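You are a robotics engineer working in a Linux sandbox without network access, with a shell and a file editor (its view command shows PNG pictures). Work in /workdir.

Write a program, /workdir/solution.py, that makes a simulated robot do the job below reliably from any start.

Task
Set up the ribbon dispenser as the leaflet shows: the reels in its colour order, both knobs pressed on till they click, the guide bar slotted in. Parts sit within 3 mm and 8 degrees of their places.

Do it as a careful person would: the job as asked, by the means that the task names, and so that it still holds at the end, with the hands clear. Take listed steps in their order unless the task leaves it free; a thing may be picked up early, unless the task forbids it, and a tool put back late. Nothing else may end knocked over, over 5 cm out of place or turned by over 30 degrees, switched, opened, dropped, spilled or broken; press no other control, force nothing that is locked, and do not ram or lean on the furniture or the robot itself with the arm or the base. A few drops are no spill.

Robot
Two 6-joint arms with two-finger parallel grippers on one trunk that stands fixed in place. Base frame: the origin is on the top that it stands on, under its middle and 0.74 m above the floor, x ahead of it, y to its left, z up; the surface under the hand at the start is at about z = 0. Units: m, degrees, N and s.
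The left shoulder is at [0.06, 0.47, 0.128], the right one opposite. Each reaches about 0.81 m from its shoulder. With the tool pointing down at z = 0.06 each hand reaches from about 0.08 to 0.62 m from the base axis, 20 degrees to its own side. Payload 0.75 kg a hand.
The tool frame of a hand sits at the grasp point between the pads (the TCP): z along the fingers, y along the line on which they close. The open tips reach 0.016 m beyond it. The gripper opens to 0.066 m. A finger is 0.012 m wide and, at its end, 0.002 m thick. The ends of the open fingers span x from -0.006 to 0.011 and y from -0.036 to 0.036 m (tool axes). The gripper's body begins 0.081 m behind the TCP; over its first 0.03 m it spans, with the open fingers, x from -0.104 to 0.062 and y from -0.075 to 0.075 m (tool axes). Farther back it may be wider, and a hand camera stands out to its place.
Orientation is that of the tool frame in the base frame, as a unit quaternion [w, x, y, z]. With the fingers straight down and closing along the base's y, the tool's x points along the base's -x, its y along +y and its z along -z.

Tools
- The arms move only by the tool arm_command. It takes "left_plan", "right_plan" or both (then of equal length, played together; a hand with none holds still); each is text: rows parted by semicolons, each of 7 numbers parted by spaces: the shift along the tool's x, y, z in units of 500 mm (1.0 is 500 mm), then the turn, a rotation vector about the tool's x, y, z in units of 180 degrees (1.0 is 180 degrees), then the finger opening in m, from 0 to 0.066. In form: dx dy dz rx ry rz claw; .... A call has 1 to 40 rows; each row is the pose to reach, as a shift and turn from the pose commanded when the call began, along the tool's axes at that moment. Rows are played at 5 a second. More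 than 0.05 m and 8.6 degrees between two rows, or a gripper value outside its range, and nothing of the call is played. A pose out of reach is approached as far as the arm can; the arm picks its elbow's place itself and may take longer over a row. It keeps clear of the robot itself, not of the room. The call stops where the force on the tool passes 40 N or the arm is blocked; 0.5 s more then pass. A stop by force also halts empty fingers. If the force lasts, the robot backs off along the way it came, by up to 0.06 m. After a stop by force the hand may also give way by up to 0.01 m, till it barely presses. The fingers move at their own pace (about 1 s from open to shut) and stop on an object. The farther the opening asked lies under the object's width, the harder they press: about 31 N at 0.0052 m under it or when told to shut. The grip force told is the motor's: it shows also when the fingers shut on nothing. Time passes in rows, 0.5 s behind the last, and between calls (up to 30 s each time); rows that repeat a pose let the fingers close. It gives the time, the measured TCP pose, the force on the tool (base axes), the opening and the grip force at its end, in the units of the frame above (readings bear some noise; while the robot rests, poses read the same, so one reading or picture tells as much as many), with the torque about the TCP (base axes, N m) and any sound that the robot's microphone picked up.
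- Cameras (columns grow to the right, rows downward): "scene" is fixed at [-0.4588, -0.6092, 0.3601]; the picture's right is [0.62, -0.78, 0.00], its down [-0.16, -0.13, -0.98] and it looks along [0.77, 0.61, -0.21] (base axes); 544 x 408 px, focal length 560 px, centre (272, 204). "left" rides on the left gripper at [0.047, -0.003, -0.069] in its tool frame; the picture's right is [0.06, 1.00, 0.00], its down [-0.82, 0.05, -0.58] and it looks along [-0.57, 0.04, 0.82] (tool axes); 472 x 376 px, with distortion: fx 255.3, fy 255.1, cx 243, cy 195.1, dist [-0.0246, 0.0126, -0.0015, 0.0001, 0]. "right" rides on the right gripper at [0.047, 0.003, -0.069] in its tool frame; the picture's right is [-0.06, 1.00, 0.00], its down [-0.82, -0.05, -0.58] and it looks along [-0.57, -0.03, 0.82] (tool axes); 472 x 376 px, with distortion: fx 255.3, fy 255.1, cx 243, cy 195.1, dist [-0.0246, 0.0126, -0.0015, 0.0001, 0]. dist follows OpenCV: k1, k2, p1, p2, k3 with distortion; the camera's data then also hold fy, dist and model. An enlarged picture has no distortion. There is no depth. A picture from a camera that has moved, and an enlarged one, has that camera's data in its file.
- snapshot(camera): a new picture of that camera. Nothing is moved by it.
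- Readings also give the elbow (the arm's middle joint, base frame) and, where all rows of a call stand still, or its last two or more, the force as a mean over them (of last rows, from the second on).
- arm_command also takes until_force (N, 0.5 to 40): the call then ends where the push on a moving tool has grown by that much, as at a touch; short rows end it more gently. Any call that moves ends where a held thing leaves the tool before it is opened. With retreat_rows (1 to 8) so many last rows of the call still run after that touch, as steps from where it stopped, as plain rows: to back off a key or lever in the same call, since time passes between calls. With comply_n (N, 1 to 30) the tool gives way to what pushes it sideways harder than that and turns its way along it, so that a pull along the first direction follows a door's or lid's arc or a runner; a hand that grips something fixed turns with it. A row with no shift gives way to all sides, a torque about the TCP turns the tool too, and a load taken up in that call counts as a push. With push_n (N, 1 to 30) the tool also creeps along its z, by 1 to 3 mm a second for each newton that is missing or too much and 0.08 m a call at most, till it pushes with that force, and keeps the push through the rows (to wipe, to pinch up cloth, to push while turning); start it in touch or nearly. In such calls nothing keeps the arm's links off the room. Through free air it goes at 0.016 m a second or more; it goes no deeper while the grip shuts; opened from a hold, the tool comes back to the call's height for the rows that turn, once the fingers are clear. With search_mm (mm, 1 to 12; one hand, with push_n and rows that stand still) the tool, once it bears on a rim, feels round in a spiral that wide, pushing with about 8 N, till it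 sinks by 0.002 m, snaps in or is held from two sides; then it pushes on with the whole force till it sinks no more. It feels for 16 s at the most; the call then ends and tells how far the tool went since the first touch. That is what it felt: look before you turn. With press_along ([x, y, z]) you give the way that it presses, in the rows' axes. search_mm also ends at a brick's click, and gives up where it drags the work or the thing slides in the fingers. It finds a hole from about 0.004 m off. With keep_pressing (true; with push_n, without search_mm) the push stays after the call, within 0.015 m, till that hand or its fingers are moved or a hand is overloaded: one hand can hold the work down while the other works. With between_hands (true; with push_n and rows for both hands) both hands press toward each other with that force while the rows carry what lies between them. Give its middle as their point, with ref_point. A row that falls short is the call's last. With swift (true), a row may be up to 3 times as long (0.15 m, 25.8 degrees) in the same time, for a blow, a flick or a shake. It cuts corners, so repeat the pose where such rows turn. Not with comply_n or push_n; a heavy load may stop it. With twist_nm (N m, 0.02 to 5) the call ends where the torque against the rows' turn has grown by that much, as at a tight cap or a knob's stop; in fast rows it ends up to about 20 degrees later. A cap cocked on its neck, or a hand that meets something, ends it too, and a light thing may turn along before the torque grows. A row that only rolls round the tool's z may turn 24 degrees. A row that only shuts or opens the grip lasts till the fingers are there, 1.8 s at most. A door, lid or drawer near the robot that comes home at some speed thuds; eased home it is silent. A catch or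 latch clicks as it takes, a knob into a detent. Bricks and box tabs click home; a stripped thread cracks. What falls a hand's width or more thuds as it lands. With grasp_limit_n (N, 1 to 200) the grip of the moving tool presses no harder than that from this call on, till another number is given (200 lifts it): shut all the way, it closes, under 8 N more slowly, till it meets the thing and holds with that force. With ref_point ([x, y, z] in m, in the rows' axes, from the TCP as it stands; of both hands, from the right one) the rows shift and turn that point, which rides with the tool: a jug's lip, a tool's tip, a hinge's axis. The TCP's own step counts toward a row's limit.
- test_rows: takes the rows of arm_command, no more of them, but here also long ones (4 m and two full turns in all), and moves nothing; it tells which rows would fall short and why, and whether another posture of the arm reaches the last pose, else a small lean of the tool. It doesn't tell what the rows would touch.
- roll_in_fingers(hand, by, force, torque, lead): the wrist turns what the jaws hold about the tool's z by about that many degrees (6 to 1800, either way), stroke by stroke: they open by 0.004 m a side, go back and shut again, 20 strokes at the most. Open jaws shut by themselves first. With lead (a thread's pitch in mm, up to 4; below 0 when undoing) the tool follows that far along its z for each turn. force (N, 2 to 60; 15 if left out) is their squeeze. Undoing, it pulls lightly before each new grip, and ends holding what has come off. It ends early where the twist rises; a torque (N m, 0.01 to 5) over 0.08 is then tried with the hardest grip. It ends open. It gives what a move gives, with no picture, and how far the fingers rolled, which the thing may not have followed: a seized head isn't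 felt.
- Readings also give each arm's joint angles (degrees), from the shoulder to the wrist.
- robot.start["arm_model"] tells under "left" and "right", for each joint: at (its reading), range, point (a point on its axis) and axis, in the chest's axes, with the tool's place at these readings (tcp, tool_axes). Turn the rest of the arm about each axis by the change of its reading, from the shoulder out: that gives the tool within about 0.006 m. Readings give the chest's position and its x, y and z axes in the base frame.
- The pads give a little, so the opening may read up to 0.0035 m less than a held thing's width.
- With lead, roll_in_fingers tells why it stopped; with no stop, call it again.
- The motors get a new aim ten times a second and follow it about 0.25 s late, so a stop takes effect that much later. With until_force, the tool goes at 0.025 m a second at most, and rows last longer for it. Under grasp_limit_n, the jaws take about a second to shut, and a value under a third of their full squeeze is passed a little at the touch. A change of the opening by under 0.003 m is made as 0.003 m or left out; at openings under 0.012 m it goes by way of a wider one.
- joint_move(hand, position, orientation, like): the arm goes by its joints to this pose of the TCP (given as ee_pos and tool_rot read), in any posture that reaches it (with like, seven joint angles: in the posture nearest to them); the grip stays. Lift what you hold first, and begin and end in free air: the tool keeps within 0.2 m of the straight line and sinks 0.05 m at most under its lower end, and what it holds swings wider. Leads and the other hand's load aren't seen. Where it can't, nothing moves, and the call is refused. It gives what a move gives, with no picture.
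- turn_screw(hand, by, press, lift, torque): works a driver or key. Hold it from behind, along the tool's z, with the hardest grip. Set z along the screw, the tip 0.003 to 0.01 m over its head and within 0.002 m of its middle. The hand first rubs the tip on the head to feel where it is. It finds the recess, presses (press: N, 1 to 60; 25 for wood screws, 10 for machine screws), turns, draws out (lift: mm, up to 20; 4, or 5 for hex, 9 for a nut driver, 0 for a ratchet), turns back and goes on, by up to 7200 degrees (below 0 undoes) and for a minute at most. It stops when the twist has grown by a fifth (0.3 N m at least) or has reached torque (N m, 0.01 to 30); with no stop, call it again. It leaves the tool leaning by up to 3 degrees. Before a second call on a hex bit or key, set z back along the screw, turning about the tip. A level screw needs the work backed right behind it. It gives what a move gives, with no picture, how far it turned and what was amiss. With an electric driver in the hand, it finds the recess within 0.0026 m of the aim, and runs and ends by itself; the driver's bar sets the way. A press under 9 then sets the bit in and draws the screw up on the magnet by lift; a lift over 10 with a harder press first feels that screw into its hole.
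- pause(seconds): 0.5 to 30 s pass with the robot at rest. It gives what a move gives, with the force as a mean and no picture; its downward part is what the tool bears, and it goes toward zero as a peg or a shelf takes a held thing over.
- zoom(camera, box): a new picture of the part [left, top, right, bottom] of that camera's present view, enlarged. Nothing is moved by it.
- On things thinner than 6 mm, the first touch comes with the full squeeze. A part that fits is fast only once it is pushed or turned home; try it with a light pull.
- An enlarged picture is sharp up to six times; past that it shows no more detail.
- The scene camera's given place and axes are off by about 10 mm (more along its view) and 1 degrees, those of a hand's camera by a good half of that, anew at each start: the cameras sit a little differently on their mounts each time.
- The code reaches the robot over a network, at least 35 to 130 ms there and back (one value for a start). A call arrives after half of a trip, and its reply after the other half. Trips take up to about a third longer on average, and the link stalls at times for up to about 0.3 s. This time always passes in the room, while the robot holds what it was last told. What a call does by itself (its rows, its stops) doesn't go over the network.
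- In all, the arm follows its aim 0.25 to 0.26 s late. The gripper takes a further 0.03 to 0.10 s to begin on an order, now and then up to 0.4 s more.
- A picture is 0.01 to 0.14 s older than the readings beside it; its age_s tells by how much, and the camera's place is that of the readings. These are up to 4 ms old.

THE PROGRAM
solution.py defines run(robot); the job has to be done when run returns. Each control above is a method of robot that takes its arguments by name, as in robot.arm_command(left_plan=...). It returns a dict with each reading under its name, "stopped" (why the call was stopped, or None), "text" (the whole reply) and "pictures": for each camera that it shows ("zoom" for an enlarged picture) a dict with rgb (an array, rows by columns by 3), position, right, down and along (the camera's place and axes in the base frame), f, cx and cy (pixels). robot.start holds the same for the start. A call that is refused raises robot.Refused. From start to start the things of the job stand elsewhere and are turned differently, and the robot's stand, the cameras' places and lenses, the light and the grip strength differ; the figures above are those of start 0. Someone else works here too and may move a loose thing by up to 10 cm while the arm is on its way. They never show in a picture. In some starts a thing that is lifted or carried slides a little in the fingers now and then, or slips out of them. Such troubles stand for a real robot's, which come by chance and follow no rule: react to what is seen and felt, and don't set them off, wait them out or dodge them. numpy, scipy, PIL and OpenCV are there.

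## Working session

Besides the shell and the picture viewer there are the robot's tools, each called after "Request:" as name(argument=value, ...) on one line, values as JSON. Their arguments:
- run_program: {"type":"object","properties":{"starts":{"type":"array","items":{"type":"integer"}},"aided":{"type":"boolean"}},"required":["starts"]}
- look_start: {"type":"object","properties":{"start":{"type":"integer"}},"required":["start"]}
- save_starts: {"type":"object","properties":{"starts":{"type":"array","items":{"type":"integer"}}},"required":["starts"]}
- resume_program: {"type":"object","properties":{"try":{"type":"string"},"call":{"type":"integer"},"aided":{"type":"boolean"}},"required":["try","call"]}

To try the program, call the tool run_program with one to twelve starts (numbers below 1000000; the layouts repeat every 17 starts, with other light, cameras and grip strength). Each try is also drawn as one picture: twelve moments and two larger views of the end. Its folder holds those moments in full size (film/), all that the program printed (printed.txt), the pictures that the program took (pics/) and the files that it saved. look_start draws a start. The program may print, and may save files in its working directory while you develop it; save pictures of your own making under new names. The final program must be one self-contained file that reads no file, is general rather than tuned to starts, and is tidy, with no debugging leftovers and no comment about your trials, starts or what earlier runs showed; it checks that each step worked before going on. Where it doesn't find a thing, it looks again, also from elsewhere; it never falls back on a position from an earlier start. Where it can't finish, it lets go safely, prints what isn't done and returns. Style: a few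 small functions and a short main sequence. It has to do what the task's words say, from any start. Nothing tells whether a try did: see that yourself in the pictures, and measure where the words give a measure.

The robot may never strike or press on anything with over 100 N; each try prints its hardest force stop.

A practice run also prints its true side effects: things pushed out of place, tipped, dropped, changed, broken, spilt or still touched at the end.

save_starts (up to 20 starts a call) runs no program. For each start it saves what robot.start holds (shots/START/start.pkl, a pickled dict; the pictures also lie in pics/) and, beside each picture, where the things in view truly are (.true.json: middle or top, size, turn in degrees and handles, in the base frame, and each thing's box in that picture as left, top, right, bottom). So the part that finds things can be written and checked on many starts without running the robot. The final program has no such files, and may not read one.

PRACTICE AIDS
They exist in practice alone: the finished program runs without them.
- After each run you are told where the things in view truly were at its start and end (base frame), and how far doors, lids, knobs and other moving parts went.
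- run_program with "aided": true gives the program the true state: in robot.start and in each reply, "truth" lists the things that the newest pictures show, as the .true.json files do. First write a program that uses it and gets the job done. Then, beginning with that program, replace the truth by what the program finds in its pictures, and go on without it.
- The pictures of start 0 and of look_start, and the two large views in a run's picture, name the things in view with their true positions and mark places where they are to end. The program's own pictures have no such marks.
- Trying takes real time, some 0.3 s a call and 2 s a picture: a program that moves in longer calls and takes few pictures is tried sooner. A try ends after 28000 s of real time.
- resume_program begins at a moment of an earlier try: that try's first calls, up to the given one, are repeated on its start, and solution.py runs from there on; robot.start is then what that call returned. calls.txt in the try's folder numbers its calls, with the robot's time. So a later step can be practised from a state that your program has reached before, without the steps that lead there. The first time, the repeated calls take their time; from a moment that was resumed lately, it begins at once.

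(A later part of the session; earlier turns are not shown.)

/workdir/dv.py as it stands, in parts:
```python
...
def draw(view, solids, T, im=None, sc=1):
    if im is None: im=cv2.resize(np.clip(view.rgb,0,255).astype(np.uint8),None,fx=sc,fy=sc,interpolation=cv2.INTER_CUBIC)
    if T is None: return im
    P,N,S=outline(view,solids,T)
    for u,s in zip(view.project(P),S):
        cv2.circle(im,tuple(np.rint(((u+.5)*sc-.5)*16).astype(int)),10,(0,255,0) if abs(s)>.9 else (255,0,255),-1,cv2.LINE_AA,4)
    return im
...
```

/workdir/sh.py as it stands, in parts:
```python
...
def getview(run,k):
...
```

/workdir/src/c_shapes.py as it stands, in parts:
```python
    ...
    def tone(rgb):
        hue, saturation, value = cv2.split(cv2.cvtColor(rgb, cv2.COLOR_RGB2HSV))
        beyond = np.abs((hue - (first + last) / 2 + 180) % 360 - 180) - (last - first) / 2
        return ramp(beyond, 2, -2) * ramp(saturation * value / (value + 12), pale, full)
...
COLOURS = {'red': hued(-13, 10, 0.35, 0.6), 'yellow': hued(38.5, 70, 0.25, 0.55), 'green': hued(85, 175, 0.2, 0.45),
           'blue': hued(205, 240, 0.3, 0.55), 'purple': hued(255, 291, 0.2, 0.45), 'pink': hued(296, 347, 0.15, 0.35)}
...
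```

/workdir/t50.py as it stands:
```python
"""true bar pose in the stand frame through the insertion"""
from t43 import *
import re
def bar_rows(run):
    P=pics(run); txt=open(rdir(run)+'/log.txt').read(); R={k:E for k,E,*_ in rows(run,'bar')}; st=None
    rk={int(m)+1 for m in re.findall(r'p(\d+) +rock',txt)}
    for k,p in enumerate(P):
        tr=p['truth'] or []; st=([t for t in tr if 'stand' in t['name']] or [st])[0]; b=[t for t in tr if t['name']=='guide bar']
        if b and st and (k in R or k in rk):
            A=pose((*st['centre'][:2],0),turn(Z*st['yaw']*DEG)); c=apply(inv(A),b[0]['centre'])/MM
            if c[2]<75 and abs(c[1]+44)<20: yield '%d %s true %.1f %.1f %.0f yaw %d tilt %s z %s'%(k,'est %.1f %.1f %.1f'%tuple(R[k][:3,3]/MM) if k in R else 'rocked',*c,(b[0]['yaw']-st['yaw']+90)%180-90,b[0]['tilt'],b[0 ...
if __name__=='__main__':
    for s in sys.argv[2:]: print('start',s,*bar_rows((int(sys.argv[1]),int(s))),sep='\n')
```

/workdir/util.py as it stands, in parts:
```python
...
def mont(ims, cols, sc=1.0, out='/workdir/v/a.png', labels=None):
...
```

```bash
cd /workdir && cat src/h_plan.py src/i_do.py
```

```text
# ---------------------------------------------------------------- choosing grips

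def backed(T, distance):
    """The tool pose T drawn back, half way between straight up and along the fingers."""
    return nudged(T, unit(Z - T[:3, 2]) * distance)


def tightness(cell, arm, part, angles):
    """A cost that grows as the hand comes near other things at any of these joint angles."""
    balls = np.vstack([arm.balls(q, part.opening) for q in angles] + [arm.balls(angles[0], part.width)])
    balls[balls[:, 3] > 0.014, 3] += 0.008
    rooms = np.array([thing.clearance(balls) for thing in cell.things if thing.pose is not None and thing is not part])
    return (np.maximum(7 - rooms / MM, 0) ** 2).sum() / 16


def best_turn(cell, arm, part, hold, poses, limit):
    """The least cost at which an arm holds a part so at all these poses, and the turn of the part that it takes."""
    options, best = [], (limit, None)
    for turned in part.turns[(poses[0] @ part.turns @ inv(hold))[:, 2, 2] < -0.45]:
        tools = [T @ turned @ inv(hold) for T in poses]
        cost = (np.arccos(min(-tools[0][2, 2], 1)) / (45 * DEG)) ** 2
        if cost < limit:
            angles, slacks = zip(*(ease(arm, T) for T in tools + [backed(tools[-1], far) for far in (0.015, 0.035, 0.06)]))
            if min(slacks) > 0:
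                strain = max(3 * ramp(-q[2] / DEG, 10, 58) ** 2 + (q[5] / 4) ** 2 for q in angles)
                options.append((cost + strain + max(1.5 - min(slacks) / 8, 0) ** 2, turned, angles))
    for cost, turned, angles in sorted(options, key=lambda option: option[0]):
        if cost < best[0]:
            best = min(best, (cost + tightness(cell, arm, part, angles), turned), key=lambda option: option[0])
    return best


def grips(cell, part, poses, choices=None, limit=15):
    """(cost, arm, hold, turn) for each way to hold a part at these poses, best first. choices are earlier such grips."""
    if choices is None:
        choices = [((np.arccos(abs(hold[0, 0])) / (50 * DEG)) ** 2 + length(hold[:3, 3]) / 0.04, arm, hold, None)
                   for arm in cell.arms for hold in part.holds]
    found = []
    for cost, arm, hold, _ in choices:
        if cost < limit and length(poses[0][:3, 3] - arm.shoulder) < 0.78:
            more, turned = best_turn(cell, arm, part, hold, poses, limit - cost)
            found += [(cost + more, arm, hold, turned)] * (turned is not None)
    return sorted(found, key=lambda grip: grip[0])


def pressing_holds(cell):
    """For each knob an arm and the knob's pose before its closed fingertips, with room between the hands."""
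    def ways(knob):
        T = cell.short_of_seat(knob, 0)
        return [(cost, arm, hold @ inv(turned), arm.balls(joints_for(arm.shoulder, T @ turned @ inv(hold))))
                for cost, arm, hold, turned in grips(cell, knob, [T, cell.short_of_seat(knob, 10)], choices)]

    choices = [((45 - lean) / 20, arm, pointing((tip * MM, 0, 0.016), yaw, lean) @ pose(0.0114 * X), None)
               for arm in cell.arms for tip, yaw in ((8.2, 0), (-2, 180)) for lean in range(20, 50, 5)]
    for a, b in sorted(product(*map(ways, cell.knobs)), key=lambda pair: pair[0][0] + pair[1][0]):
        if a[1] is not b[1] and apart(a[3], b[3]) > 0.04:
            log('press', a[0], b[0], a[2][:3, 0], b[2][:3, 0])  # dev
            return a[1:3], b[1:3]
    raise Trouble('the two knobs cannot be pressed at once')


def resting_places(cell, part):
    """(cost, pose) for the ways in which a part can stand or lie on the table with room around it."""
    stances = [turn(Z * yaw * DEG) for yaw in range(0, 360 // part.flips, 30)] + [turn(Y * np.pi / 2)] * (part in cell.reels)
    for x, y, R in product(np.arange(0.1, 0.55, 0.04), np.arange(-0.44, 0.45, 0.04), stances):
        T = pose((x, y, -(part.hulls[0].points @ R[2]).min()), R)
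        room = cell.clearance(np.c_[apply(T, part.balls[:, :3]), part.balls[:, 3]], [cell.table, part])
        if room > 0.018:
            yield 1.5 * ramp(room, 0.06, 0.018) + length(T[:3, 3] - cell.stand.pose[:3, 3]), T


def choose_move(cell, part):
    """The arm, hold and turn with which to take a part, and where to set it down if it needs a second grip."""
    takes, gives = grips(cell, part, [part.pose]), grips(cell, part, cell.seat_poses(part))
    if not takes or not gives:
        raise Trouble(f'no grip on the {part.name}')
    best, chosen, stop = 28, None, None
    for direct in grips(cell, part, cell.seat_poses(part), takes)[:1]:
        best, chosen = direct[0] - 1, direct
    for cost, T in sorted(resting_places(cell, part), key=lambda place: place[0]) if best > takes[0][0] else []:
        for put in grips(cell, part, [T], takes[:10], best - cost - gives[0][0])[:1]:
            retake = min([10] + [grip[0] for grip in grips(cell, part, [T], gives[:8], best - cost - put[0])])
            if cost + put[0] + retake < best:
                best, chosen, stop = cost + put[0] + retake, put, T
    if chosen is None:
        raise Trouble(f'no way to move the {part.name}')
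    log('move', part.name, chosen[1].side, 'cost %.1f' % best, 'pitch %.0f' % (np.arctan2(chosen[2][0, 2], chosen[2][0, 0]) / DEG), stop is not None and stop[:3, 3])  # dev
    return *next(take[1:] for take in takes if take[1] is chosen[1] and take[2] is chosen[2]), stop


# ---------------------------------------------------------------- handling parts

def grasp(cell, arm, part, hold, turned):
    """Close in on a part by eye and grip it."""
    arm.claw = min(part.opening + 0.016, OPEN)
    travel(cell, {arm: backed(part.pose @ turned @ inv(hold), 0.06)})
    for distance, slack in ((0.028, 6), (0, 2)):
        view = arm.zoom(arm.look(), part.pose[:3, 3], part.radius + 3 * slack * MM)
        quality, T = weigh([view], part, part.pose, spread(slack, slack) * part.freedom, 0.6)
        log('  see', '%.2f' % quality, (gap(part.pose, T) / U6).round(1), show=[(part, T)])  # dev
        if quality < 0.22 or length(gap(part.pose, T)[:3]) > 4 * slack * MM:
            raise Trouble(f'the {part.name} is not where it was')
        part.pose, arm.claw = T, arm.claw if distance else part.opening
        arm.reach(backed(T @ turned @ inv(hold), distance), within=4 if distance else 2)
    arm.grip(0)
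    log('  grip', arm.width, (gap(T @ turned @ inv(hold), arm.tool) / U6).round(1))  # dev
    if abs(arm.width + 0.002 - part.width) > 0.003 + part.width / 10:
        raise Trouble(f'the grip on the {part.name} failed')
    arm.held, arm.in_hand = part, nudged(hold @ inv(turned), (inv(arm.tool) @ T - hold)[:3, 3] * [1, 0, 1])


def take(cell, arm, part, hold, turned):
    grasp(cell, arm, part, hold, turned)
    arm.reach(nudged(arm.tool, 0.05 * Z))
    check_hold(arm)


def check_hold(arm):
    """See how the held part now sits in the fingers. Returns the view."""
    view, part = arm.look(), arm.held
    views = [arm.zoom(view, part.pose[:3, 3], part.radius + 0.008)]
    still = weigh(views, part, part.pose, spread(0.1, 0.1), 0.6)[0] + (0.06 if part.round else 0.03), part.pose
    quality, T = best_of([still, weigh(views, part, part.pose, spread(2, 4), 0.6)])
    if quality < 0.4:
        guesses = [arm.tool @ nudged(arm.in_hand, np.r_[0 * X, Y * pitch * DEG]) for pitch in (-20, 0, 20)]
        quality, T = best_of([(quality, T)] + [weigh(views, part, guess, spread(4, 8), 0.6) for guess in guesses])
    log('  hold', '%.2f' % quality, (gap(arm.in_hand, inv(arm.tool) @ T) / U6).round(1), show=[(part, T)])  # dev
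    if quality < 0.2:
        raise Trouble(f'the {part.name} does not sit in the fingers')
    part.pose, arm.in_hand = T, inv(arm.tool) @ T
    return view


def let_go(arm):
    part, arm.held = arm.held, None
    part.pose = arm.tool @ arm.in_hand
    arm.grip(part.opening)
    arm.reach(backed(arm.tool, 0.06))


def carry(cell, arm, poses):
    """Bring the held part over the last of its poses, turned so that it can go to them all."""
    _, turned = best_turn(cell, arm, arm.held, arm.in_hand, poses, 30)
    if turned is None:
        raise Trouble(f'the {arm.held.name} cannot be brought there as it is held')
    arm.in_hand = arm.in_hand @ inv(turned)
    travel(cell, {arm: backed(poses[-1] @ inv(arm.in_hand), 0.06)})


def set_down(cell, arm, T):
    carry(cell, arm, [T])
    check_hold(arm)
    arm.reach(nudged(T, 0.005 * Z) @ inv(arm.in_hand), within=1.5)
    arm.reach(nudged(arm.tool, ((T - arm.tool @ arm.in_hand)[2, 3] - 0.0005) * Z))
    let_go(arm)


def fetch(cell, part):
    """Get a part into a hand that can fit it, by way of the table if it needs a new grip. Returns the arm."""
    for _ in range(4):
        locate(cell, part)
        if part in cell.knobs:
            examine(cell, part)
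        arm, hold, turned, stop = choose_move(cell, part)
        park(cell, cell.other(arm))
        take(cell, arm, part, hold, turned)
        if stop is None:
            return arm
        set_down(cell, arm, stop)
    raise Trouble(f'no good grip on the {part.name}')


# ---------------------------------------------------------------- fitting parts

def watch(cell, arm, slack=1.5):
    """See the held part and the stand in one picture. Returns how far the part is from its seat."""
    see_stand(cell, check_hold(arm), slack)
    log('  off', np.round(cell.off_seat(arm.held), 1))  # dev
    return cell.off_seat(arm.held)


def bring(cell, arm, distance, **how):
    """Move the held part to where it has so many mm still to go."""
    arm.reach(cell.short_of_seat(arm.held, distance) @ inv(arm.in_hand), **how)


def line_up(cell, arm, short):
    """Bring the held part in line with its way in, so many mm short of its first touch."""
    for within in (1.1, 1.1, 1.3, 1.3, 1.6, 1.6, 2, 2):
        bring(cell, arm, arm.held.depth + short + 11.5)
        watch(cell, arm)
        for ahead in (5.5, 0):
            bring(cell, arm, arm.held.depth + short + ahead, within=5)
        if watch(cell, arm, 1)[1] < within:
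            return
    raise Trouble(f'the {arm.held.name} could not be lined up')


def rock(cell, arm, poses, sway, rows):
    """Lead the held part through these poses, rocking it along the stand's axes so that it does not stay caught."""
    corners, shares = [arm.held.pose, *poses], np.arange(1, rows + 1) / rows
    poses = [nudged(A, share * gap(A, B)) for A, B in zip(corners, corners[1:]) for share in shares]
    sways = np.sin(np.outer(range(1, len(poses) + 1), [45, 60, 45]) * DEG) * sway * MM @ cell.stand.pose[:3, :3].T
    play({arm: [joints_for(arm.shoulder, nudged(T, aside) @ inv(arm.in_hand)) for T, aside in zip(poses, sways)]})
    arm.held.pose = arm.tool @ arm.in_hand
    log('  rock', np.round(cell.off_seat(arm.held), 1), Rec.it.last[arm.side + '_force'])  # dev
    arm.held.round or arm.look()  # dev


def thread(cell, arm):
    """Ease the held part onto the rod, starting afresh where it sticks."""
    for _ in range(4):
        line_up(cell, arm, 2.5)
        bring(cell, arm, arm.held.depth - 6, pace=0.003)
        watch(cell, arm)
        if not cell.engaged(arm.held):
            rock(cell, arm, [cell.short_of_seat(arm.held, arm.held.depth - 8)], (0, 1.4, 2.7), 24)
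            watch(cell, arm)
        if cell.engaged(arm.held):
            return
    raise Trouble(f'the {arm.held.name} did not go onto the rod')


def slot_in(cell, arm):
    """Dip one end of the held bar into its slot, butt it against the slot's end, and lower the other one."""
    line_up(cell, arm, 8)
    stages = [(-5, 27, 3.5), (-5, 18, 3.5), (4, 18, 3.5), (4, 11, -0.5)]
    rock(cell, arm, [cell.short_of_seat(cell.bar, far) @ pose(along * MM * X, turn(Y * tilt * DEG))
                     for along, far, tilt in stages], (0, 1.4, 0), 9)


def slide_home(cell, arm):
    """Slide the held part along the rod to its seat, making up for what friction holds back."""
    left, extra = watch(cell, arm)[0], 0
    for _ in range(10):
        if abs(left) < arm.held.slack:
            return
        goal = max(left - 30, 4) if left > 9 else 0
        bring(cell, arm, goal - extra, pace=0.006)
        left = watch(cell, arm)[0]
        extra = np.clip(extra + 0.6 * (left - goal), -3, 4)


def regrasp(cell, part):
    """Grip a part that is on its way to its seat. Returns the arm."""
    for _, arm, hold, turned in grips(cell, part, [part.pose, cell.short_of_seat(part, 0)], limit=30):
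        park(cell, cell.other(arm))
        grasp(cell, arm, part, hold, turned)
        return arm
    raise Trouble(f'no grip on the {part.name}')


def place(cell, part):
    """Put a part into its seat, unless it is there."""
    for _ in range(3):
        if cell.seated(part):
            return
        if part.pose is None:
            raise Trouble(f'the {part.name} has not been found')
        if cell.engaged(part):
            arm = regrasp(cell, part)
        else:
            arm = fetch(cell, part)
            carry(cell, arm, cell.seat_poses(part))
            watch(cell, arm, 3)
            (thread if part.round else slot_in)(cell, arm)
        if part.round:
            slide_home(cell, arm)
        else:
            rock(cell, arm, [cell.short_of_seat(part, -4)], (1.5, 1, 0), 24)
        let_go(arm)
        inspect(cell)
        save(cell)  # dev
    if not cell.seated(part):
        raise Trouble(f'the {part.name} does not stay in its seat')


def share_knobs(cell):
    """The knobs are alike, so give each end of the rod the one that is nearer to it."""
    def distance(knobs):
        return sum(length((cell.short_of_seat(knob, 0) - other.pose)[:3, 3]) ** 0.5
                   for knob, other in zip(cell.knobs, knobs) if other.pose is not None)

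    a, b = cell.knobs
    if distance([b, a]) < distance([a, b]):
        a.pose, b.pose = b.pose, a.pose


def clicked(cell):
    return sum(arm.clicks for arm in cell.arms) >= len(cell.knobs)


def press_knobs(cell):
    """Press the knobs against each other with the fingertips, harder and harder, till both have clicked."""
    def tools(distance):
        return {arm: cell.short_of_seat(knob, distance) @ inv(hold) for knob, (arm, hold) in zip(cell.knobs, holds)}

    def press(force, distance=0):
        for knob, (arm, _) in zip(cell.knobs, holds):
            arm.push = force * cell.stand.pose[:3, :3] @ knob.way
        play({arm: arm.line(T, 0.004) for arm, T in tools(distance).items()})
        log('F', force, *[(gap(T, arm.tool) / U6).round(1) for arm, T in tools(0).items()], Rec.it.last['left_force'], Rec.it.last['right_force'])  # dev

    holds = pressing_holds(cell)
    park(cell, *cell.arms)
    for arm, T in tools(10).items():
        arm.claw = 0
        travel(cell, {arm: backed(T, 0.06)})
        arm.reach(T, within=4)
    for force in range(0, 40, 3):
        press(force)
        if clicked(cell):
            break
    for force in (force + 3, force / 2, 0):
        press(force)
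    press(0, 10)
    for arm in cell.arms:
        arm.reach(backed(arm.tool, 0.06))
        arm.claw = OPEN
    if not clicked(cell):
        raise Trouble('the knobs did not both click')
```

```bash
cd /workdir && cat src/j_main.py src/x_dev.py; cat mk.sh ed.py res.py
```

```text
# ---------------------------------------------------------------- the job

def put_aside(cell, arm):
    """Set the held part down on a free spot of the table."""
    part = arm.held
    if cell.off_seat(part)[1] < 6:
        bring(cell, arm, part.depth + 10)
    arm.reach(nudged(arm.tool, 0.03 * Z))
    for _, T in sorted(resting_places(cell, part), key=lambda place: place[0] + 3 * length((place[1] - arm.tool)[:3, 3])):
        if best_turn(cell, arm, part, arm.in_hand, [T], 6)[1] is not None:
            return set_down(cell, arm, T)


def free_hands(cell):
    """Leave what the hands hold where it is safe, draw them back and park them."""
    for arm in cell.arms:
        arm.push = 0 * X
        with suppress(Trouble):
            if arm.held and arm.width > arm.held.width / 3 and not cell.engaged(arm.held):
                put_aside(cell, arm)
        with suppress(Trouble):
            arm.held = None
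            arm.grip(min(arm.width + 0.012, OPEN))
            if arm.tool[2, 3] < 0.2:
                arm.reach(backed(arm.tool, 0.06))
    for arm in cell.arms:
        with suppress(Trouble, arm.robot.Refused):
            arm.claw = OPEN
            arm.take_over()
            park(cell, arm)


def assemble(cell):
    """Do the leaflet's steps in their order, passing over those that are done."""
    for reel in cell.reels * 2:
        place(cell, reel)
    share_knobs(cell)
    for knob in cell.knobs:
        place(cell, knob)
    if not clicked(cell):
        press_knobs(cell)
        save(cell)  # dev
    place(cell, cell.bar)


def undone(cell):
    return [f'the {part.name} is not in its place' for part in cell.parts if not cell.seated(part, 1.5)] \
        + ['the knobs have not both clicked'] * (not clicked(cell))


def run(robot):
    cell = begin(robot)  # dev: cell = Cell(robot)
    for attempt in range(12):  # dev: for _ in range(12):
        try:
            free_hands(cell)
            if cell.bar.seat is None:
                get_bearings(cell)
                read_leaflet(cell)
                save(cell)  # dev
            elif attempt:  # dev: else:
                look_again(cell, SURVEY + SECOND_SURVEY * any(part.pose is None for part in cell.parts))
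            assemble(cell)
            faults = undone(cell)
        except (Trouble, robot.Refused) as trouble:
            faults = [str(trouble), *undone(cell)]
        if not faults:
            break
        log('TROUBLE', faults[0])  # dev
        print('Trying again:', faults[0])
    free_hands(cell)
    print('Not done: ' + '; '.join(faults) if faults else 'The dispenser is set up.')


import pickle, time, traceback
np.set_printoptions(precision=3, suppress=True, linewidth=170)
U6 = np.r_[[MM] * 3, [DEG] * 3]
class Rec:
    it = None
    def __init__(s, robot):
        s.r = robot; s.start = robot.start; s.Refused = robot.Refused; s.f = open('log.pkl', 'wb'); s.last = robot.start; s.n = 0; s.np = len(robot.start.get('pictures', {})) - 1
        s.t = open('log.txt', 'w'); Rec.it = s
        pickle.dump(('start', {}, robot.start), s.f)
    def note(s, k, v):
        pickle.dump(('note', k, v), s.f); s.f.flush()
    def __getattr__(s, name):
        def call(**kw):
            r = getattr(s.r, name)(**kw); s.n += 1; s.np += len(r.get('pictures', {}))
            if 'left_ee_pos' in r: s.last = r
            pickle.dump((name, kw, r), s.f); s.f.flush()
            for line in r['text'].splitlines():
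                if any(w in line.lower() for w in ('sound', 'click', 'thud', 'heard')): log('  SOUND', line[:200])
            return r
        return call
def log(*a, show=None):
    s = Rec.it; print('%4.0fs c%d p%d' % (s.last['time_s'], s.n, s.np), *a, file=s.t, flush=True)
    if show: s.note('show', (s.np, [(t.name, T) for t, T in show]))
_look = Arm.look
def look(self, *a, **k):
    v = _look(self, *a, **k); Rec.it.note('view', (Rec.it.np, dict(camera=v.camera, gains=self.gains, masks=[m.pose for m in v.masks], tool=self.tool, things=[(t.name, t.pose) for t in self.things])))
    return v
Arm.look = look
def save(cell):
    Rec.it.note('cell', (Rec.it.n, dict(arms=[{k: v for k, v in vars(a).items() if k not in ('robot', 'things', 'held')} for a in cell.arms],
        things=[{k: v for k, v in vars(t).items() if k in ('name', 'pose', 'seat', 'way', 'depth', 'slack')} for t in cell.things])))
    log('SAVE')
def restore(robot):
    import base64, zlib
    d = pickle.loads(zlib.decompress(base64.b64decode(STATE)))
    def init(self, robot, side, things):
        vars(self).update(d['arms'][side == 'right'], robot=robot, things=things, held=None)
    Arm.__init__ = init; cell = Cell(robot)
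    cell.things += [Thing('board', BOARD, wood, BOARD + RAILS) for t in d['things'] if t['name'] == 'board']
    for t, v in zip(cell.things, d['things']): vars(t).update(v)
    cell.reels.sort(key=lambda reel: abs(reel.seat[0, 3]))
    return cell
def begin(robot):
    robot = Rec(robot)
    if 'STATE' in globals(): return restore(robot)
    return Cell(robot)
_zoom = Arm.zoom
def zoom(self, view, *a):
    v = _zoom(self, view, *a)
    if v is not view: Rec.it.note('view', (Rec.it.np, dict(camera=v.camera, gains=self.gains, masks=[m.pose for m in v.masks], tool=self.tool, things=[(t.name, t.pose) for t in self.things])))
    return v
Arm.zoom = zoom
#!/bin/bash
# usage: mk.sh [experiment]
cd /workdir; cat src/[a-w]_*.py src/x_dev.py ${1:+src/$1.py} > solution.py; python -c "import ast;ast.parse(open('/workdir/solution.py').read())"
def sub(f,*pairs):
    f='/workdir/src/'+f+'.py'; s=open(f).read()
    for a,b in zip(pairs[::2],pairs[1::2]):
        assert s.count(a)==1,(f,s.count(a),a[:70]); s=s.replace(a,b)
    open(f,'w').write(s)
def cut(f,start,end,new):
    f='/workdir/src/'+f+'.py'; s=open(f).read(); assert s.count(start)==1,(f,s.count(start),start); a=s.index(start); b=s.index(end,a+1) if end else len(s)
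    open(f,'w').write(s[:a]+new+s[b:])
"""res.py run start [call] exp : build solution.py resuming from the cell saved at that call (lists saves without a call)"""
from util import *
import sys, base64, zlib, subprocess
run=(int(sys.argv[1]),int(sys.argv[2])); S={v[0]:v[1] for n,kw,v in load(run) if n=='note' and kw=='cell'}
if len(sys.argv)<4: print(list(S)); sys.exit()
subprocess.run(['./mk.sh',sys.argv[4]])
open('solution.py','a').write('\nSTATE=%r\nCALL=%d\n'%(base64.b64encode(zlib.compress(pickle.dumps(S[int(sys.argv[3])]))),int(sys.argv[3])))
```

```bash
cd /workdir && cat sh.py util.py t40.py | head -120; grep -n "inspect\|TROUBLE" runs/020_start55/log.txt | head -70
```

```text
"""sh.py run start p1 p2 ... [-s scale] [-c cols] [-r]: show pictures with the fits logged for them"""
from sc import *
import sys
def shapes(name):
    w=name.split()[-1]
    if w=='reel': return Thing(name,REEL,COLOURS[name.split()[0]],[REEL_HULL])
    return {'knob':Thing(name,KNOB,brown,KNOB[:1]),'bar':Thing(name,BAR,brown),'stand':Thing(name,STAND,wood),'board':Thing(name,BOARD,wood),'leaflet':Thing(name,LEAFLET,wood,[LEAFLET_HULL])}.get(w)
def getview(run,k):
    L=load(run); P=pics(run); d=[v[1] for n,kw,v in L if n=='note' and kw=='view' and v[0]==k]
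    if not d: v=View(P[k],camera_of(P[k]),[]); v.truth=P[k]['truth']; v.pic=P[k]; return v,[]
    d=d[0]; things=[]
    for n,T in d['things']:
        t=shapes(n)
        if t: t.pose=T; things.append(t)
    v=View(P[k],d['camera'],[Thing('f',[m],T=T) for m,T in zip(FINGER_MASKS.values(),d['masks'])],things,d['gains']); v.tool=d['tool']; v.truth=P[k]['truth']; v.pic=P[k]
    S=[(min([t for t in things if t.name==n],key=lambda t:9 if t.pose is None else length((t.pose-T)[:3,3])),T) for nn,kw,x in L if nn=='note' and kw=='show' and x[0]==k for n,T in x[1] if T is not None]
    return v,S
if __name__=='__main__':
    a=sys.argv[1:]; opt=lambda k,d: type(d)([a.pop(a.index(k)+1),a.remove(k)][0]) if k in a else d
    sc=opt('-s',1.0); cols=opt('-c',4); raw=opt('-r',0); run=(int(a[0]),int(a[1])); ims=[]; K=[]
    for k in a[2:]: K+=range(int(k.split('-')[0]),int(k.split('-')[-1])+1)
    for k in K:
        v,S=getview(run,k); im=draw(v,None,sc=sc)
        for t,T in S*(not raw): draw(v,t,T,im,sc)
        ims.append(im)
    mont(ims,min(cols,len(ims)),labels=K)
import os; os.environ["OPENBLAS_NUM_THREADS"]="1"; os.environ["OMP_NUM_THREADS"]="1"
import pickle, numpy as np, cv2, glob
np.set_printoptions(precision=4, suppress=True, linewidth=170)
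def rdir(run):
    if isinstance(run,tuple): return '/workdir/runs/%03d_start%d' % run
    return sorted(glob.glob('/workdir/runs/%03d_*' % run))[0]
import functools
@functools.lru_cache(6)
def load(run):
    out=[]
    with open(rdir(run)+'/log.pkl','rb') as f:
        while True:
            try: out.append(pickle.load(f))
            except Exception: break
    return out
def pics(run):
    out=[]; last=None; tag=None
    for n,kw,r in load(run):
        if n=='note':
            if kw=='tag': tag=r
            continue
        if 'left_ee_pos' in r: last=r
        for c,p in r.get('pictures',{}).items():
            p=dict(p); p['cam']=kw.get('camera',c); p['zoom']=c=='zoom'; p['read']=last; p['truth']=r.get('truth'); p['tag']=tag; out.append(p)
    return out
def mont(ims, cols, sc=1.0, out='/workdir/v/a.png', labels=None):
    ims=[cv2.resize(np.ascontiguousarray(i),None,fx=sc,fy=sc,interpolation=cv2.INTER_AREA if sc<1 else cv2.INTER_CUBIC) for i in ims]
    H=max(i.shape[0] for i in ims); W=max(i.shape[1] for i in ims)
    M=np.zeros(((len(ims)+cols-1)//cols*H,cols*W,3),np.uint8)
    for k,i in enumerate(ims):
        r,c=divmod(k,cols)
        M[r*H:r*H+i.shape[0],c*W:c*W+i.shape[1]]=i if i.ndim==3 else i[...,None]
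        cv2.putText(M,str(labels[k] if labels is not None else k),(c*W+3,r*H+H-6),0,0.45,(255,255,0),1)
    cv2.imwrite(out,M[...,::-1])
"""offline views of a run with the final calibration: views_of(run, ks)"""
from sh import *
def notes(run,kind): return {x[0]:x[1] for n,kw,x in load(run) if n=='note' and kw==kind}
def views_of(run,ks,things=None):
    P=pics(run); N=notes(run,'view'); C=list(notes(run,'cell').values())[0]; out=[]
    for k in ks:
        v,_=getview(run,k); side=P[k]['cam']; a=C['arms'][side=='right']; r=P[k]['read']
        R=Rotation.from_quat(np.roll(r[side+'_tool_rot'],-1)).as_matrix(); rd=joints_for(a['shoulder'],pose(r[side+'_ee_pos'],R))
        cam=chain(a['shoulder'],rd+a['errors']+FLEX*own_load(rd))[0]@a['mount']
        w=View(P[k],cam,v.masks,v.things if things is None else things,a['gains']); w.truth=v.truth; out.append(w)
    return out
if __name__=='__main__':
    ims=[]
    for s in (18,19,25,33):
        V=views_of((17,s),range(14,24)); tr=[t for v in V for t in v.truth if t['name']=='guide bar'][0]; c=np.array(tr['centre'])
        V=sorted([v for v in V if v.shows(c[None])[0]],key=lambda v:length(v.eye-c))
        for v in V[:2]:
            ims+=[draw(v,None,sc=0.8),cv2.resize((brown(v.rgb)*255).astype(np.uint8),None,fx=0.8,fy=0.8)]
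    mont(ims,4)
60: 208s c115 p52   inspect green reel 0.40 [-1.4  0.5]
113: 297s c186 p88   inspect green reel 0.39 [-1.1  1.2]
114: 297s c186 p88   inspect blue reel 0.60 [-0.2  1.3]
153: 348s c232 p114   inspect green reel 0.42 [-1.1  1.2]
154: 348s c232 p114   inspect blue reel 0.60 [-0.1  1.3]
155: 348s c232 p114   inspect yellow reel 0.32 [0.6 1.1]
194: 405s c280 p140   inspect green reel 0.39 [-1.   1.2]
195: 405s c280 p140   inspect blue reel 0.53 [-0.4  1.2]
196: 405s c280 p140   inspect yellow reel 0.31 [0.9 1.1]
197: 405s c280 p140   inspect pink reel 0.54 [-1.3  0.6]
251: 486s c353 p178   inspect green reel 0.44 [-1.   1.2]
252: 486s c353 p178   inspect blue reel 0.54 [-0.3  1.1]
253: 486s c353 p178   inspect yellow reel 0.35 [1.  1.2]
254: 486s c353 p178   inspect pink reel 0.54 [-1.3  0.5]
255: 486s c353 p178   inspect red reel 0.33 [-0.7  0.8]
300: 576s c416 p210   inspect green reel 0.42 [-1.   1.2]
301: 576s c416 p210   inspect blue reel 0.54 [-0.5  1.2]
302: 576s c416 p210   inspect yellow reel 0.31 [1.1 1.2]
303: 576s c416 p210   inspect pink reel 0.49 [-1.4  0.6]
304: 576s c416 p210   inspect red reel 0.32 [-0.6  0.8]
305: 576s c416 p210   inspect purple reel 0.62 [0.  0.9]
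351: 631s c469 p240   inspect green reel 0.41 [-1.3  1.3]
352: 631s c469 p240   inspect blue reel 0.55 [-0.2  1.2]
353: 631s c469 p240   inspect yellow reel 0.29 [0.9 1.7]
354: 631s c469 p240   inspect pink reel 0.47 [-1.2  0.6]
355: 631s c469 p240   inspect red reel 0.34 [-0.6  1.3]
356: 631s c469 p240   inspect purple reel 0.65 [0.2 0.9]
357: 631s c469 p240   inspect knob 0.51 [1.2 0.4]
390: 670s c509 p264   inspect green reel 0.39 [-1.1  1.3]
391: 670s c509 p264   inspect blue reel 0.53 [-0.4  1.3]
392: 670s c509 p264   inspect yellow reel 0.27 [20.4  0.8]
393: 670s c509 p264   inspect pink reel 0.50 [-1.3  0.6]
394: 670s c509 p264   inspect red reel -inf False
395: 670s c509 p264   inspect purple reel 0.68 [-0.2  0.8]
396: 670s c509 p264   inspect knob 0.46 [1.2 0.4]
397: 670s c509 p264   inspect knob 0.66 [0.7 0.2]
454: 761s c567 p279   inspect green reel 0.37 [-1.4  1.3]
455: 761s c567 p279   inspect blue reel 0.54 [-0.1  1.4]
456: 761s c567 p279   inspect yellow reel 0.24 [0.2 1.3]
457: 761s c567 p279   inspect pink reel 0.51 [-1.1  1.4]
458: 761s c567 p279   inspect red reel 0.32 [-0.9  1.2]
459: 761s c567 p279   inspect purple reel 0.64 [0.2 0.7]
460: 761s c567 p279   inspect knob 0.50 [-0.3  0.1]
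461: 761s c567 p279   inspect knob 0.97 [-0.6  0.4]
537: 808s c619 p300 TROUBLE the guide bar could not be lined up
544: 854s c655 p313   inspect green reel 0.47 [-1.2  0.7]
545: 854s c655 p313   inspect blue reel 0.54 [-0.3  1.4]
546: 854s c655 p313   inspect yellow reel 0.28 [19.8  0.7]
547: 854s c655 p313   inspect pink reel 0.48 [-1.4  1.4]
548: 854s c655 p313   inspect red reel -inf False
549: 854s c655 p313   inspect purple reel 0.60 [-0.1  0.7]
550: 854s c655 p313   inspect knob 0.49 [0.  0.6]
551: 854s c655 p313   inspect knob 0.97 [-0.6  0.3]
555: 869s c659 p315 TROUBLE the yellow reel is not where it was
557: 912s c698 p337   inspect green reel 0.46 [-1.3  0.7]
558: 912s c698 p337   inspect blue reel 0.54 [-0.2  1.5]
559: 912s c698 p337   inspect yellow reel 0.28 [0.1 1.4]
560: 912s c698 p337   inspect pink reel 0.47 [-1.4  0.8]
561: 912s c698 p337   inspect red reel 0.38 [-1.   1.1]
562: 912s c698 p337   inspect purple reel 0.62 [-0.1  0.7]
563: 912s c698 p337   inspect knob 0.52 [-0.   0.6]
564: 912s c698 p337   inspect knob 0.95 [-0.6  0.1]
610: 968s c741 p354   inspect green reel 0.40 [-0.7  0.7]
611: 968s c741 p354   inspect blue reel 0.50 [-1.   0.2]
612: 968s c741 p354   inspect yellow reel 0.30 [0.6 1. ]
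613: 968s c741 p354   inspect pink reel 0.54 [-2.1  0.3]
614: 968s c741 p354   inspect red reel 0.36 [-0.4  1. ]
615: 968s c741 p354   inspect purple reel 0.69 [-0.9  0.7]
616: 968s c741 p354   inspect knob 0.53 [0.4 0.5]
617: 968s c741 p354   inspect knob 0.87 [-0.9  1.3]
```

```bash
cd /workdir && cat > t53.py <<'E'
from sh import *
ims=[]
for k in (264,313):
    v,S=getview((20,55),k); im=draw(v,None,sc=1.0); ims.append(im.copy())
    for t,T in S: draw(v,t,T,im,1.0)
    ims.append(im); ims.append((v.tone(COLOURS['yellow'])*255).astype(np.uint8))
mont(ims,3)
E
python t53.py | head
```

```text
(no output)
```

View /workdir/v/a.png

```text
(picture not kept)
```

```bash
cd /workdir && sed -n 462,537p runs/020_start55/log.txt | grep -v miss | cut -c1-110 | head -70; cat t51.py t52.py t34.py | head -90
```

```text
 761s c567 p279   absent guide bar 0.51
 761s c567 p279 SAVE
 767s c569 p280 move guide bar left cost 2.5 pitch 0 False
 770s c571 p281   see 0.56 [-0.4 -0.1  0.   0.  -0.   0.3]
 771s c573 p282   see 0.48 [ 0.2 -1.2  0.  -0.   0.  -0.1]
 774s c575 p282   grip 0.005 [ 0.3 -0.5 -0.6 -0.   0.  -0. ]
 776s c577 p283   hold 0.83 [-0.  -0.6  0.  -0.  -3.1 -0.3]
 778s c579 p284   hold 0.88 [-0.  -0.3  0.4  0.   0.5 -0.1]
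 778s c579 p284   off [90.6  1.8]
 780s c581 p285   hold 0.67 [ 0.2  0.1  1.2  0.   0.8 -0.2]
 780s c581 p285   stand 0.92 [ 0.5  1.  -0.6  0.3 -0.3 -0.3]
 780s c581 p285   off [40.7  1.4]
 782s c584 p286   hold 0.71 [-0.   0.4 -1.5  0.1  6.3 -1. ]
 782s c584 p286   stand 0.80 [ 0.1 -0.1  0.2 -0.   0.1  0.1]
 782s c584 p286   off [37.   1.8]
 783s c586 p287   hold 0.74 [-0.  0. -0. -0. -0. -0.]
 783s c586 p287   stand 0.81 [-0.2 -0.  -0.  -0.1  0.3 -0.1]
 783s c586 p287   off [40.2  2.2]
 786s c589 p288   hold 0.67 [0.4 0.3 2.2 0.  0.9 0.2]
 786s c589 p288   stand 0.74 [ 0.1  0.1  0.1 -0.   0.   0. ]
 786s c589 p288   off [28.1  3.2]
 787s c591 p289   hold 0.76 [-0.2  0.1  0.4 -0.1 -2.8  0. ]
 787s c591 p289   stand 0.77 [-0.4  0.1  0.2 -0.1 -0.  -0. ]
 787s c591 p289   off [35.5  2.8]
 790s c594 p290   hold 0.74 [ 0. -0.  0. -0. -0.  0.]
 790s c594 p290   stand 0.74 [ 0.   0.2 -0.1  0.   0.  -0.1]
 790s c594 p290   off [30.8  2.3]
 791s c596 p291   hold 0.76 [-0.  -0.1 -2.  -0.1 -2.2 -0.3]
 791s c596 p291   stand 0.72 [ 0.8  0.3  0.3  0.   0.1 -0.2]
 791s c596 p291   off [42.1  2.1]
 793s c599 p292   hold 0.78 [ 0. -0. -0. -0.  0. -0.]
 793s c599 p292   stand 0.72 [-0.1 -0.1  0.1  0.  -0.1 -0. ]
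 793s c599 p292   off [28.1  2.7]
 794s c601 p293   hold 0.72 [-0.  0.  0. -0. -0. -0.]
 794s c601 p293   stand 0.75 [ 0.4  0.5  0.6 -0.  -0.1 -0.3]
 794s c601 p293   off [36.6  2.1]
 797s c604 p294   hold 0.68 [-0.  -0.2  1.4 -0.  -1.5  0.6]
 797s c604 p294   stand 0.70 [ 0.1 -0.  -0.2  0.   0.1  0. ]
 797s c604 p294   off [27.3  4.3]
 798s c606 p295   hold 0.68 [ 0.1  0.3 -2.8  0.   0.9 -1.2]
 798s c606 p295   stand 0.92 [ 0.6  0.2  0.1  0.   0.  -0.2]
 798s c606 p295   off [41.8  3.8]
 800s c609 p296   hold 0.73 [0.2 0.2 2.6 0.1 2.1 0.5]
 800s c609 p296   stand 0.70 [-0.1 -0.4 -0.1  0.   0.2 -0.1]
 800s c609 p296   off [30.7  3.8]
 802s c611 p297   hold 0.72 [-0.3  0.   0.4 -0.1 -2.2  0.1]
 802s c611 p297   stand 0.78 [ 0.  -0.1 -0.   0.1 -0.2  0. ]
 802s c611 p297   off [34.6  2.9]
 804s c614 p298   hold 0.75 [ 0.  -0.1  0.2 -0.  -0.8  0.3]
 804s c614 p298   stand 0.72 [ 0.4 -0.1 -0.   0.   0.  -0. ]
 804s c614 p298   off [26.5  3.3]
 806s c616 p299   hold 0.68 [ 0.1 -0.1 -2.7  0.  -0.7 -0.9]
 806s c616 p299   stand 0.88 [ 0.3  0.2 -0.1  0.2 -0.4 -0.3]
 806s c616 p299   off [41.6  3.2]
 808s c619 p300   hold 0.71 [-0.2 -0.   0.7 -0.   0.6  0.7]
 808s c619 p300   stand 0.70 [ 0.3 -0.4  0.1 -0.1  0.3  0. ]
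 808s c619 p300   off [29.   4.4]
 808s c619 p300 TROUBLE the guide bar could not be lined up
from t40 import *
import glob,re
for d in sorted(glob.glob('runs/018_*')+glob.glob('runs/020_*')):
    run=(int(d[5:8]),int(d.split('start')[1])); P=pics(run); N=notes(run,'view')
    for k,q,mv in re.findall(r'p(\d+) +hold (\S+) \[(.*?)\]',open(d+'/log.txt').read()):
        k=int(k); mv=np.array(mv.split(),float)
        if length(mv[:3])<1.6: continue
        v,S=getview(run,k); part,T=S[0]
        if 'bar' in part.name: continue
        tr=[t for t in P[k]['truth']+P[k-1]['truth'] if t['name'].endswith(part.name.split()[-1])]; c=min((np.array(t['centre']) for t in tr),key=lambda c:length(c-T[:3,3]))
        still=weigh([v],part,part.pose,spread(.1,.1),.6)[0]; R=v.tool[:3,:3]
        print(run,k,part.name[:6],'still %.2f new'%still,q,mv[[0,2,4]],'err before',((part.pose[:3,3]-c)@R/MM).round()[::2],'after',((T[:3,3]-c)@R/MM).round()[::2])
from t50 import *
for s in sys.argv[2:]:
    R=list(bar_rows((int(sys.argv[1]),int(s)))); print('start',s)
    for i,r in enumerate(R):
        if 'rocked' in r and 'rocked' not in R[i-1]:
            f=lambda r: re.sub(r' z \[.*','',r).replace('yaw ','y').replace('tilt ','t').replace('rocked true ','')
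            print('  ',f(R[i-1]),'|',f(r),'|',f(R[i+1]) if i+1<len(R) else '')
from sc import *
import time, dv
dv.log=lambda *a,**k: print('  ',*a)
def seats(c):
    order=[{r.name.split()[0]:r for r in c.reels}[n] for n in 'red yellow green blue pink purple'.split()]
    dv.looks_at=lambda *a:[None]; dv.read_order=lambda *a:order; read_leaflet(c)
if __name__=='__main__':
  for s in range(17):
    c,V=known(s); seats(c); print(s,c.stand.pose[:3,3],c.stand.pose[:3,0]); share_knobs(c)
    for r in c.reels: r.pose=c.short_of_seat(r,0)
    for k in c.knobs:
        k.pose=pointing(k.pose[:3,3]*[1,1,0]+.029*Z,-90*np.sign(k.pose[1,3]),0); choose_move(c,k); k.pose=c.short_of_seat(k,0)
    try: pressing_holds(c); a,h,t,st=choose_move(c,c.bar); print('   along',h[:3,3])
    except Trouble as e: print(e)
```

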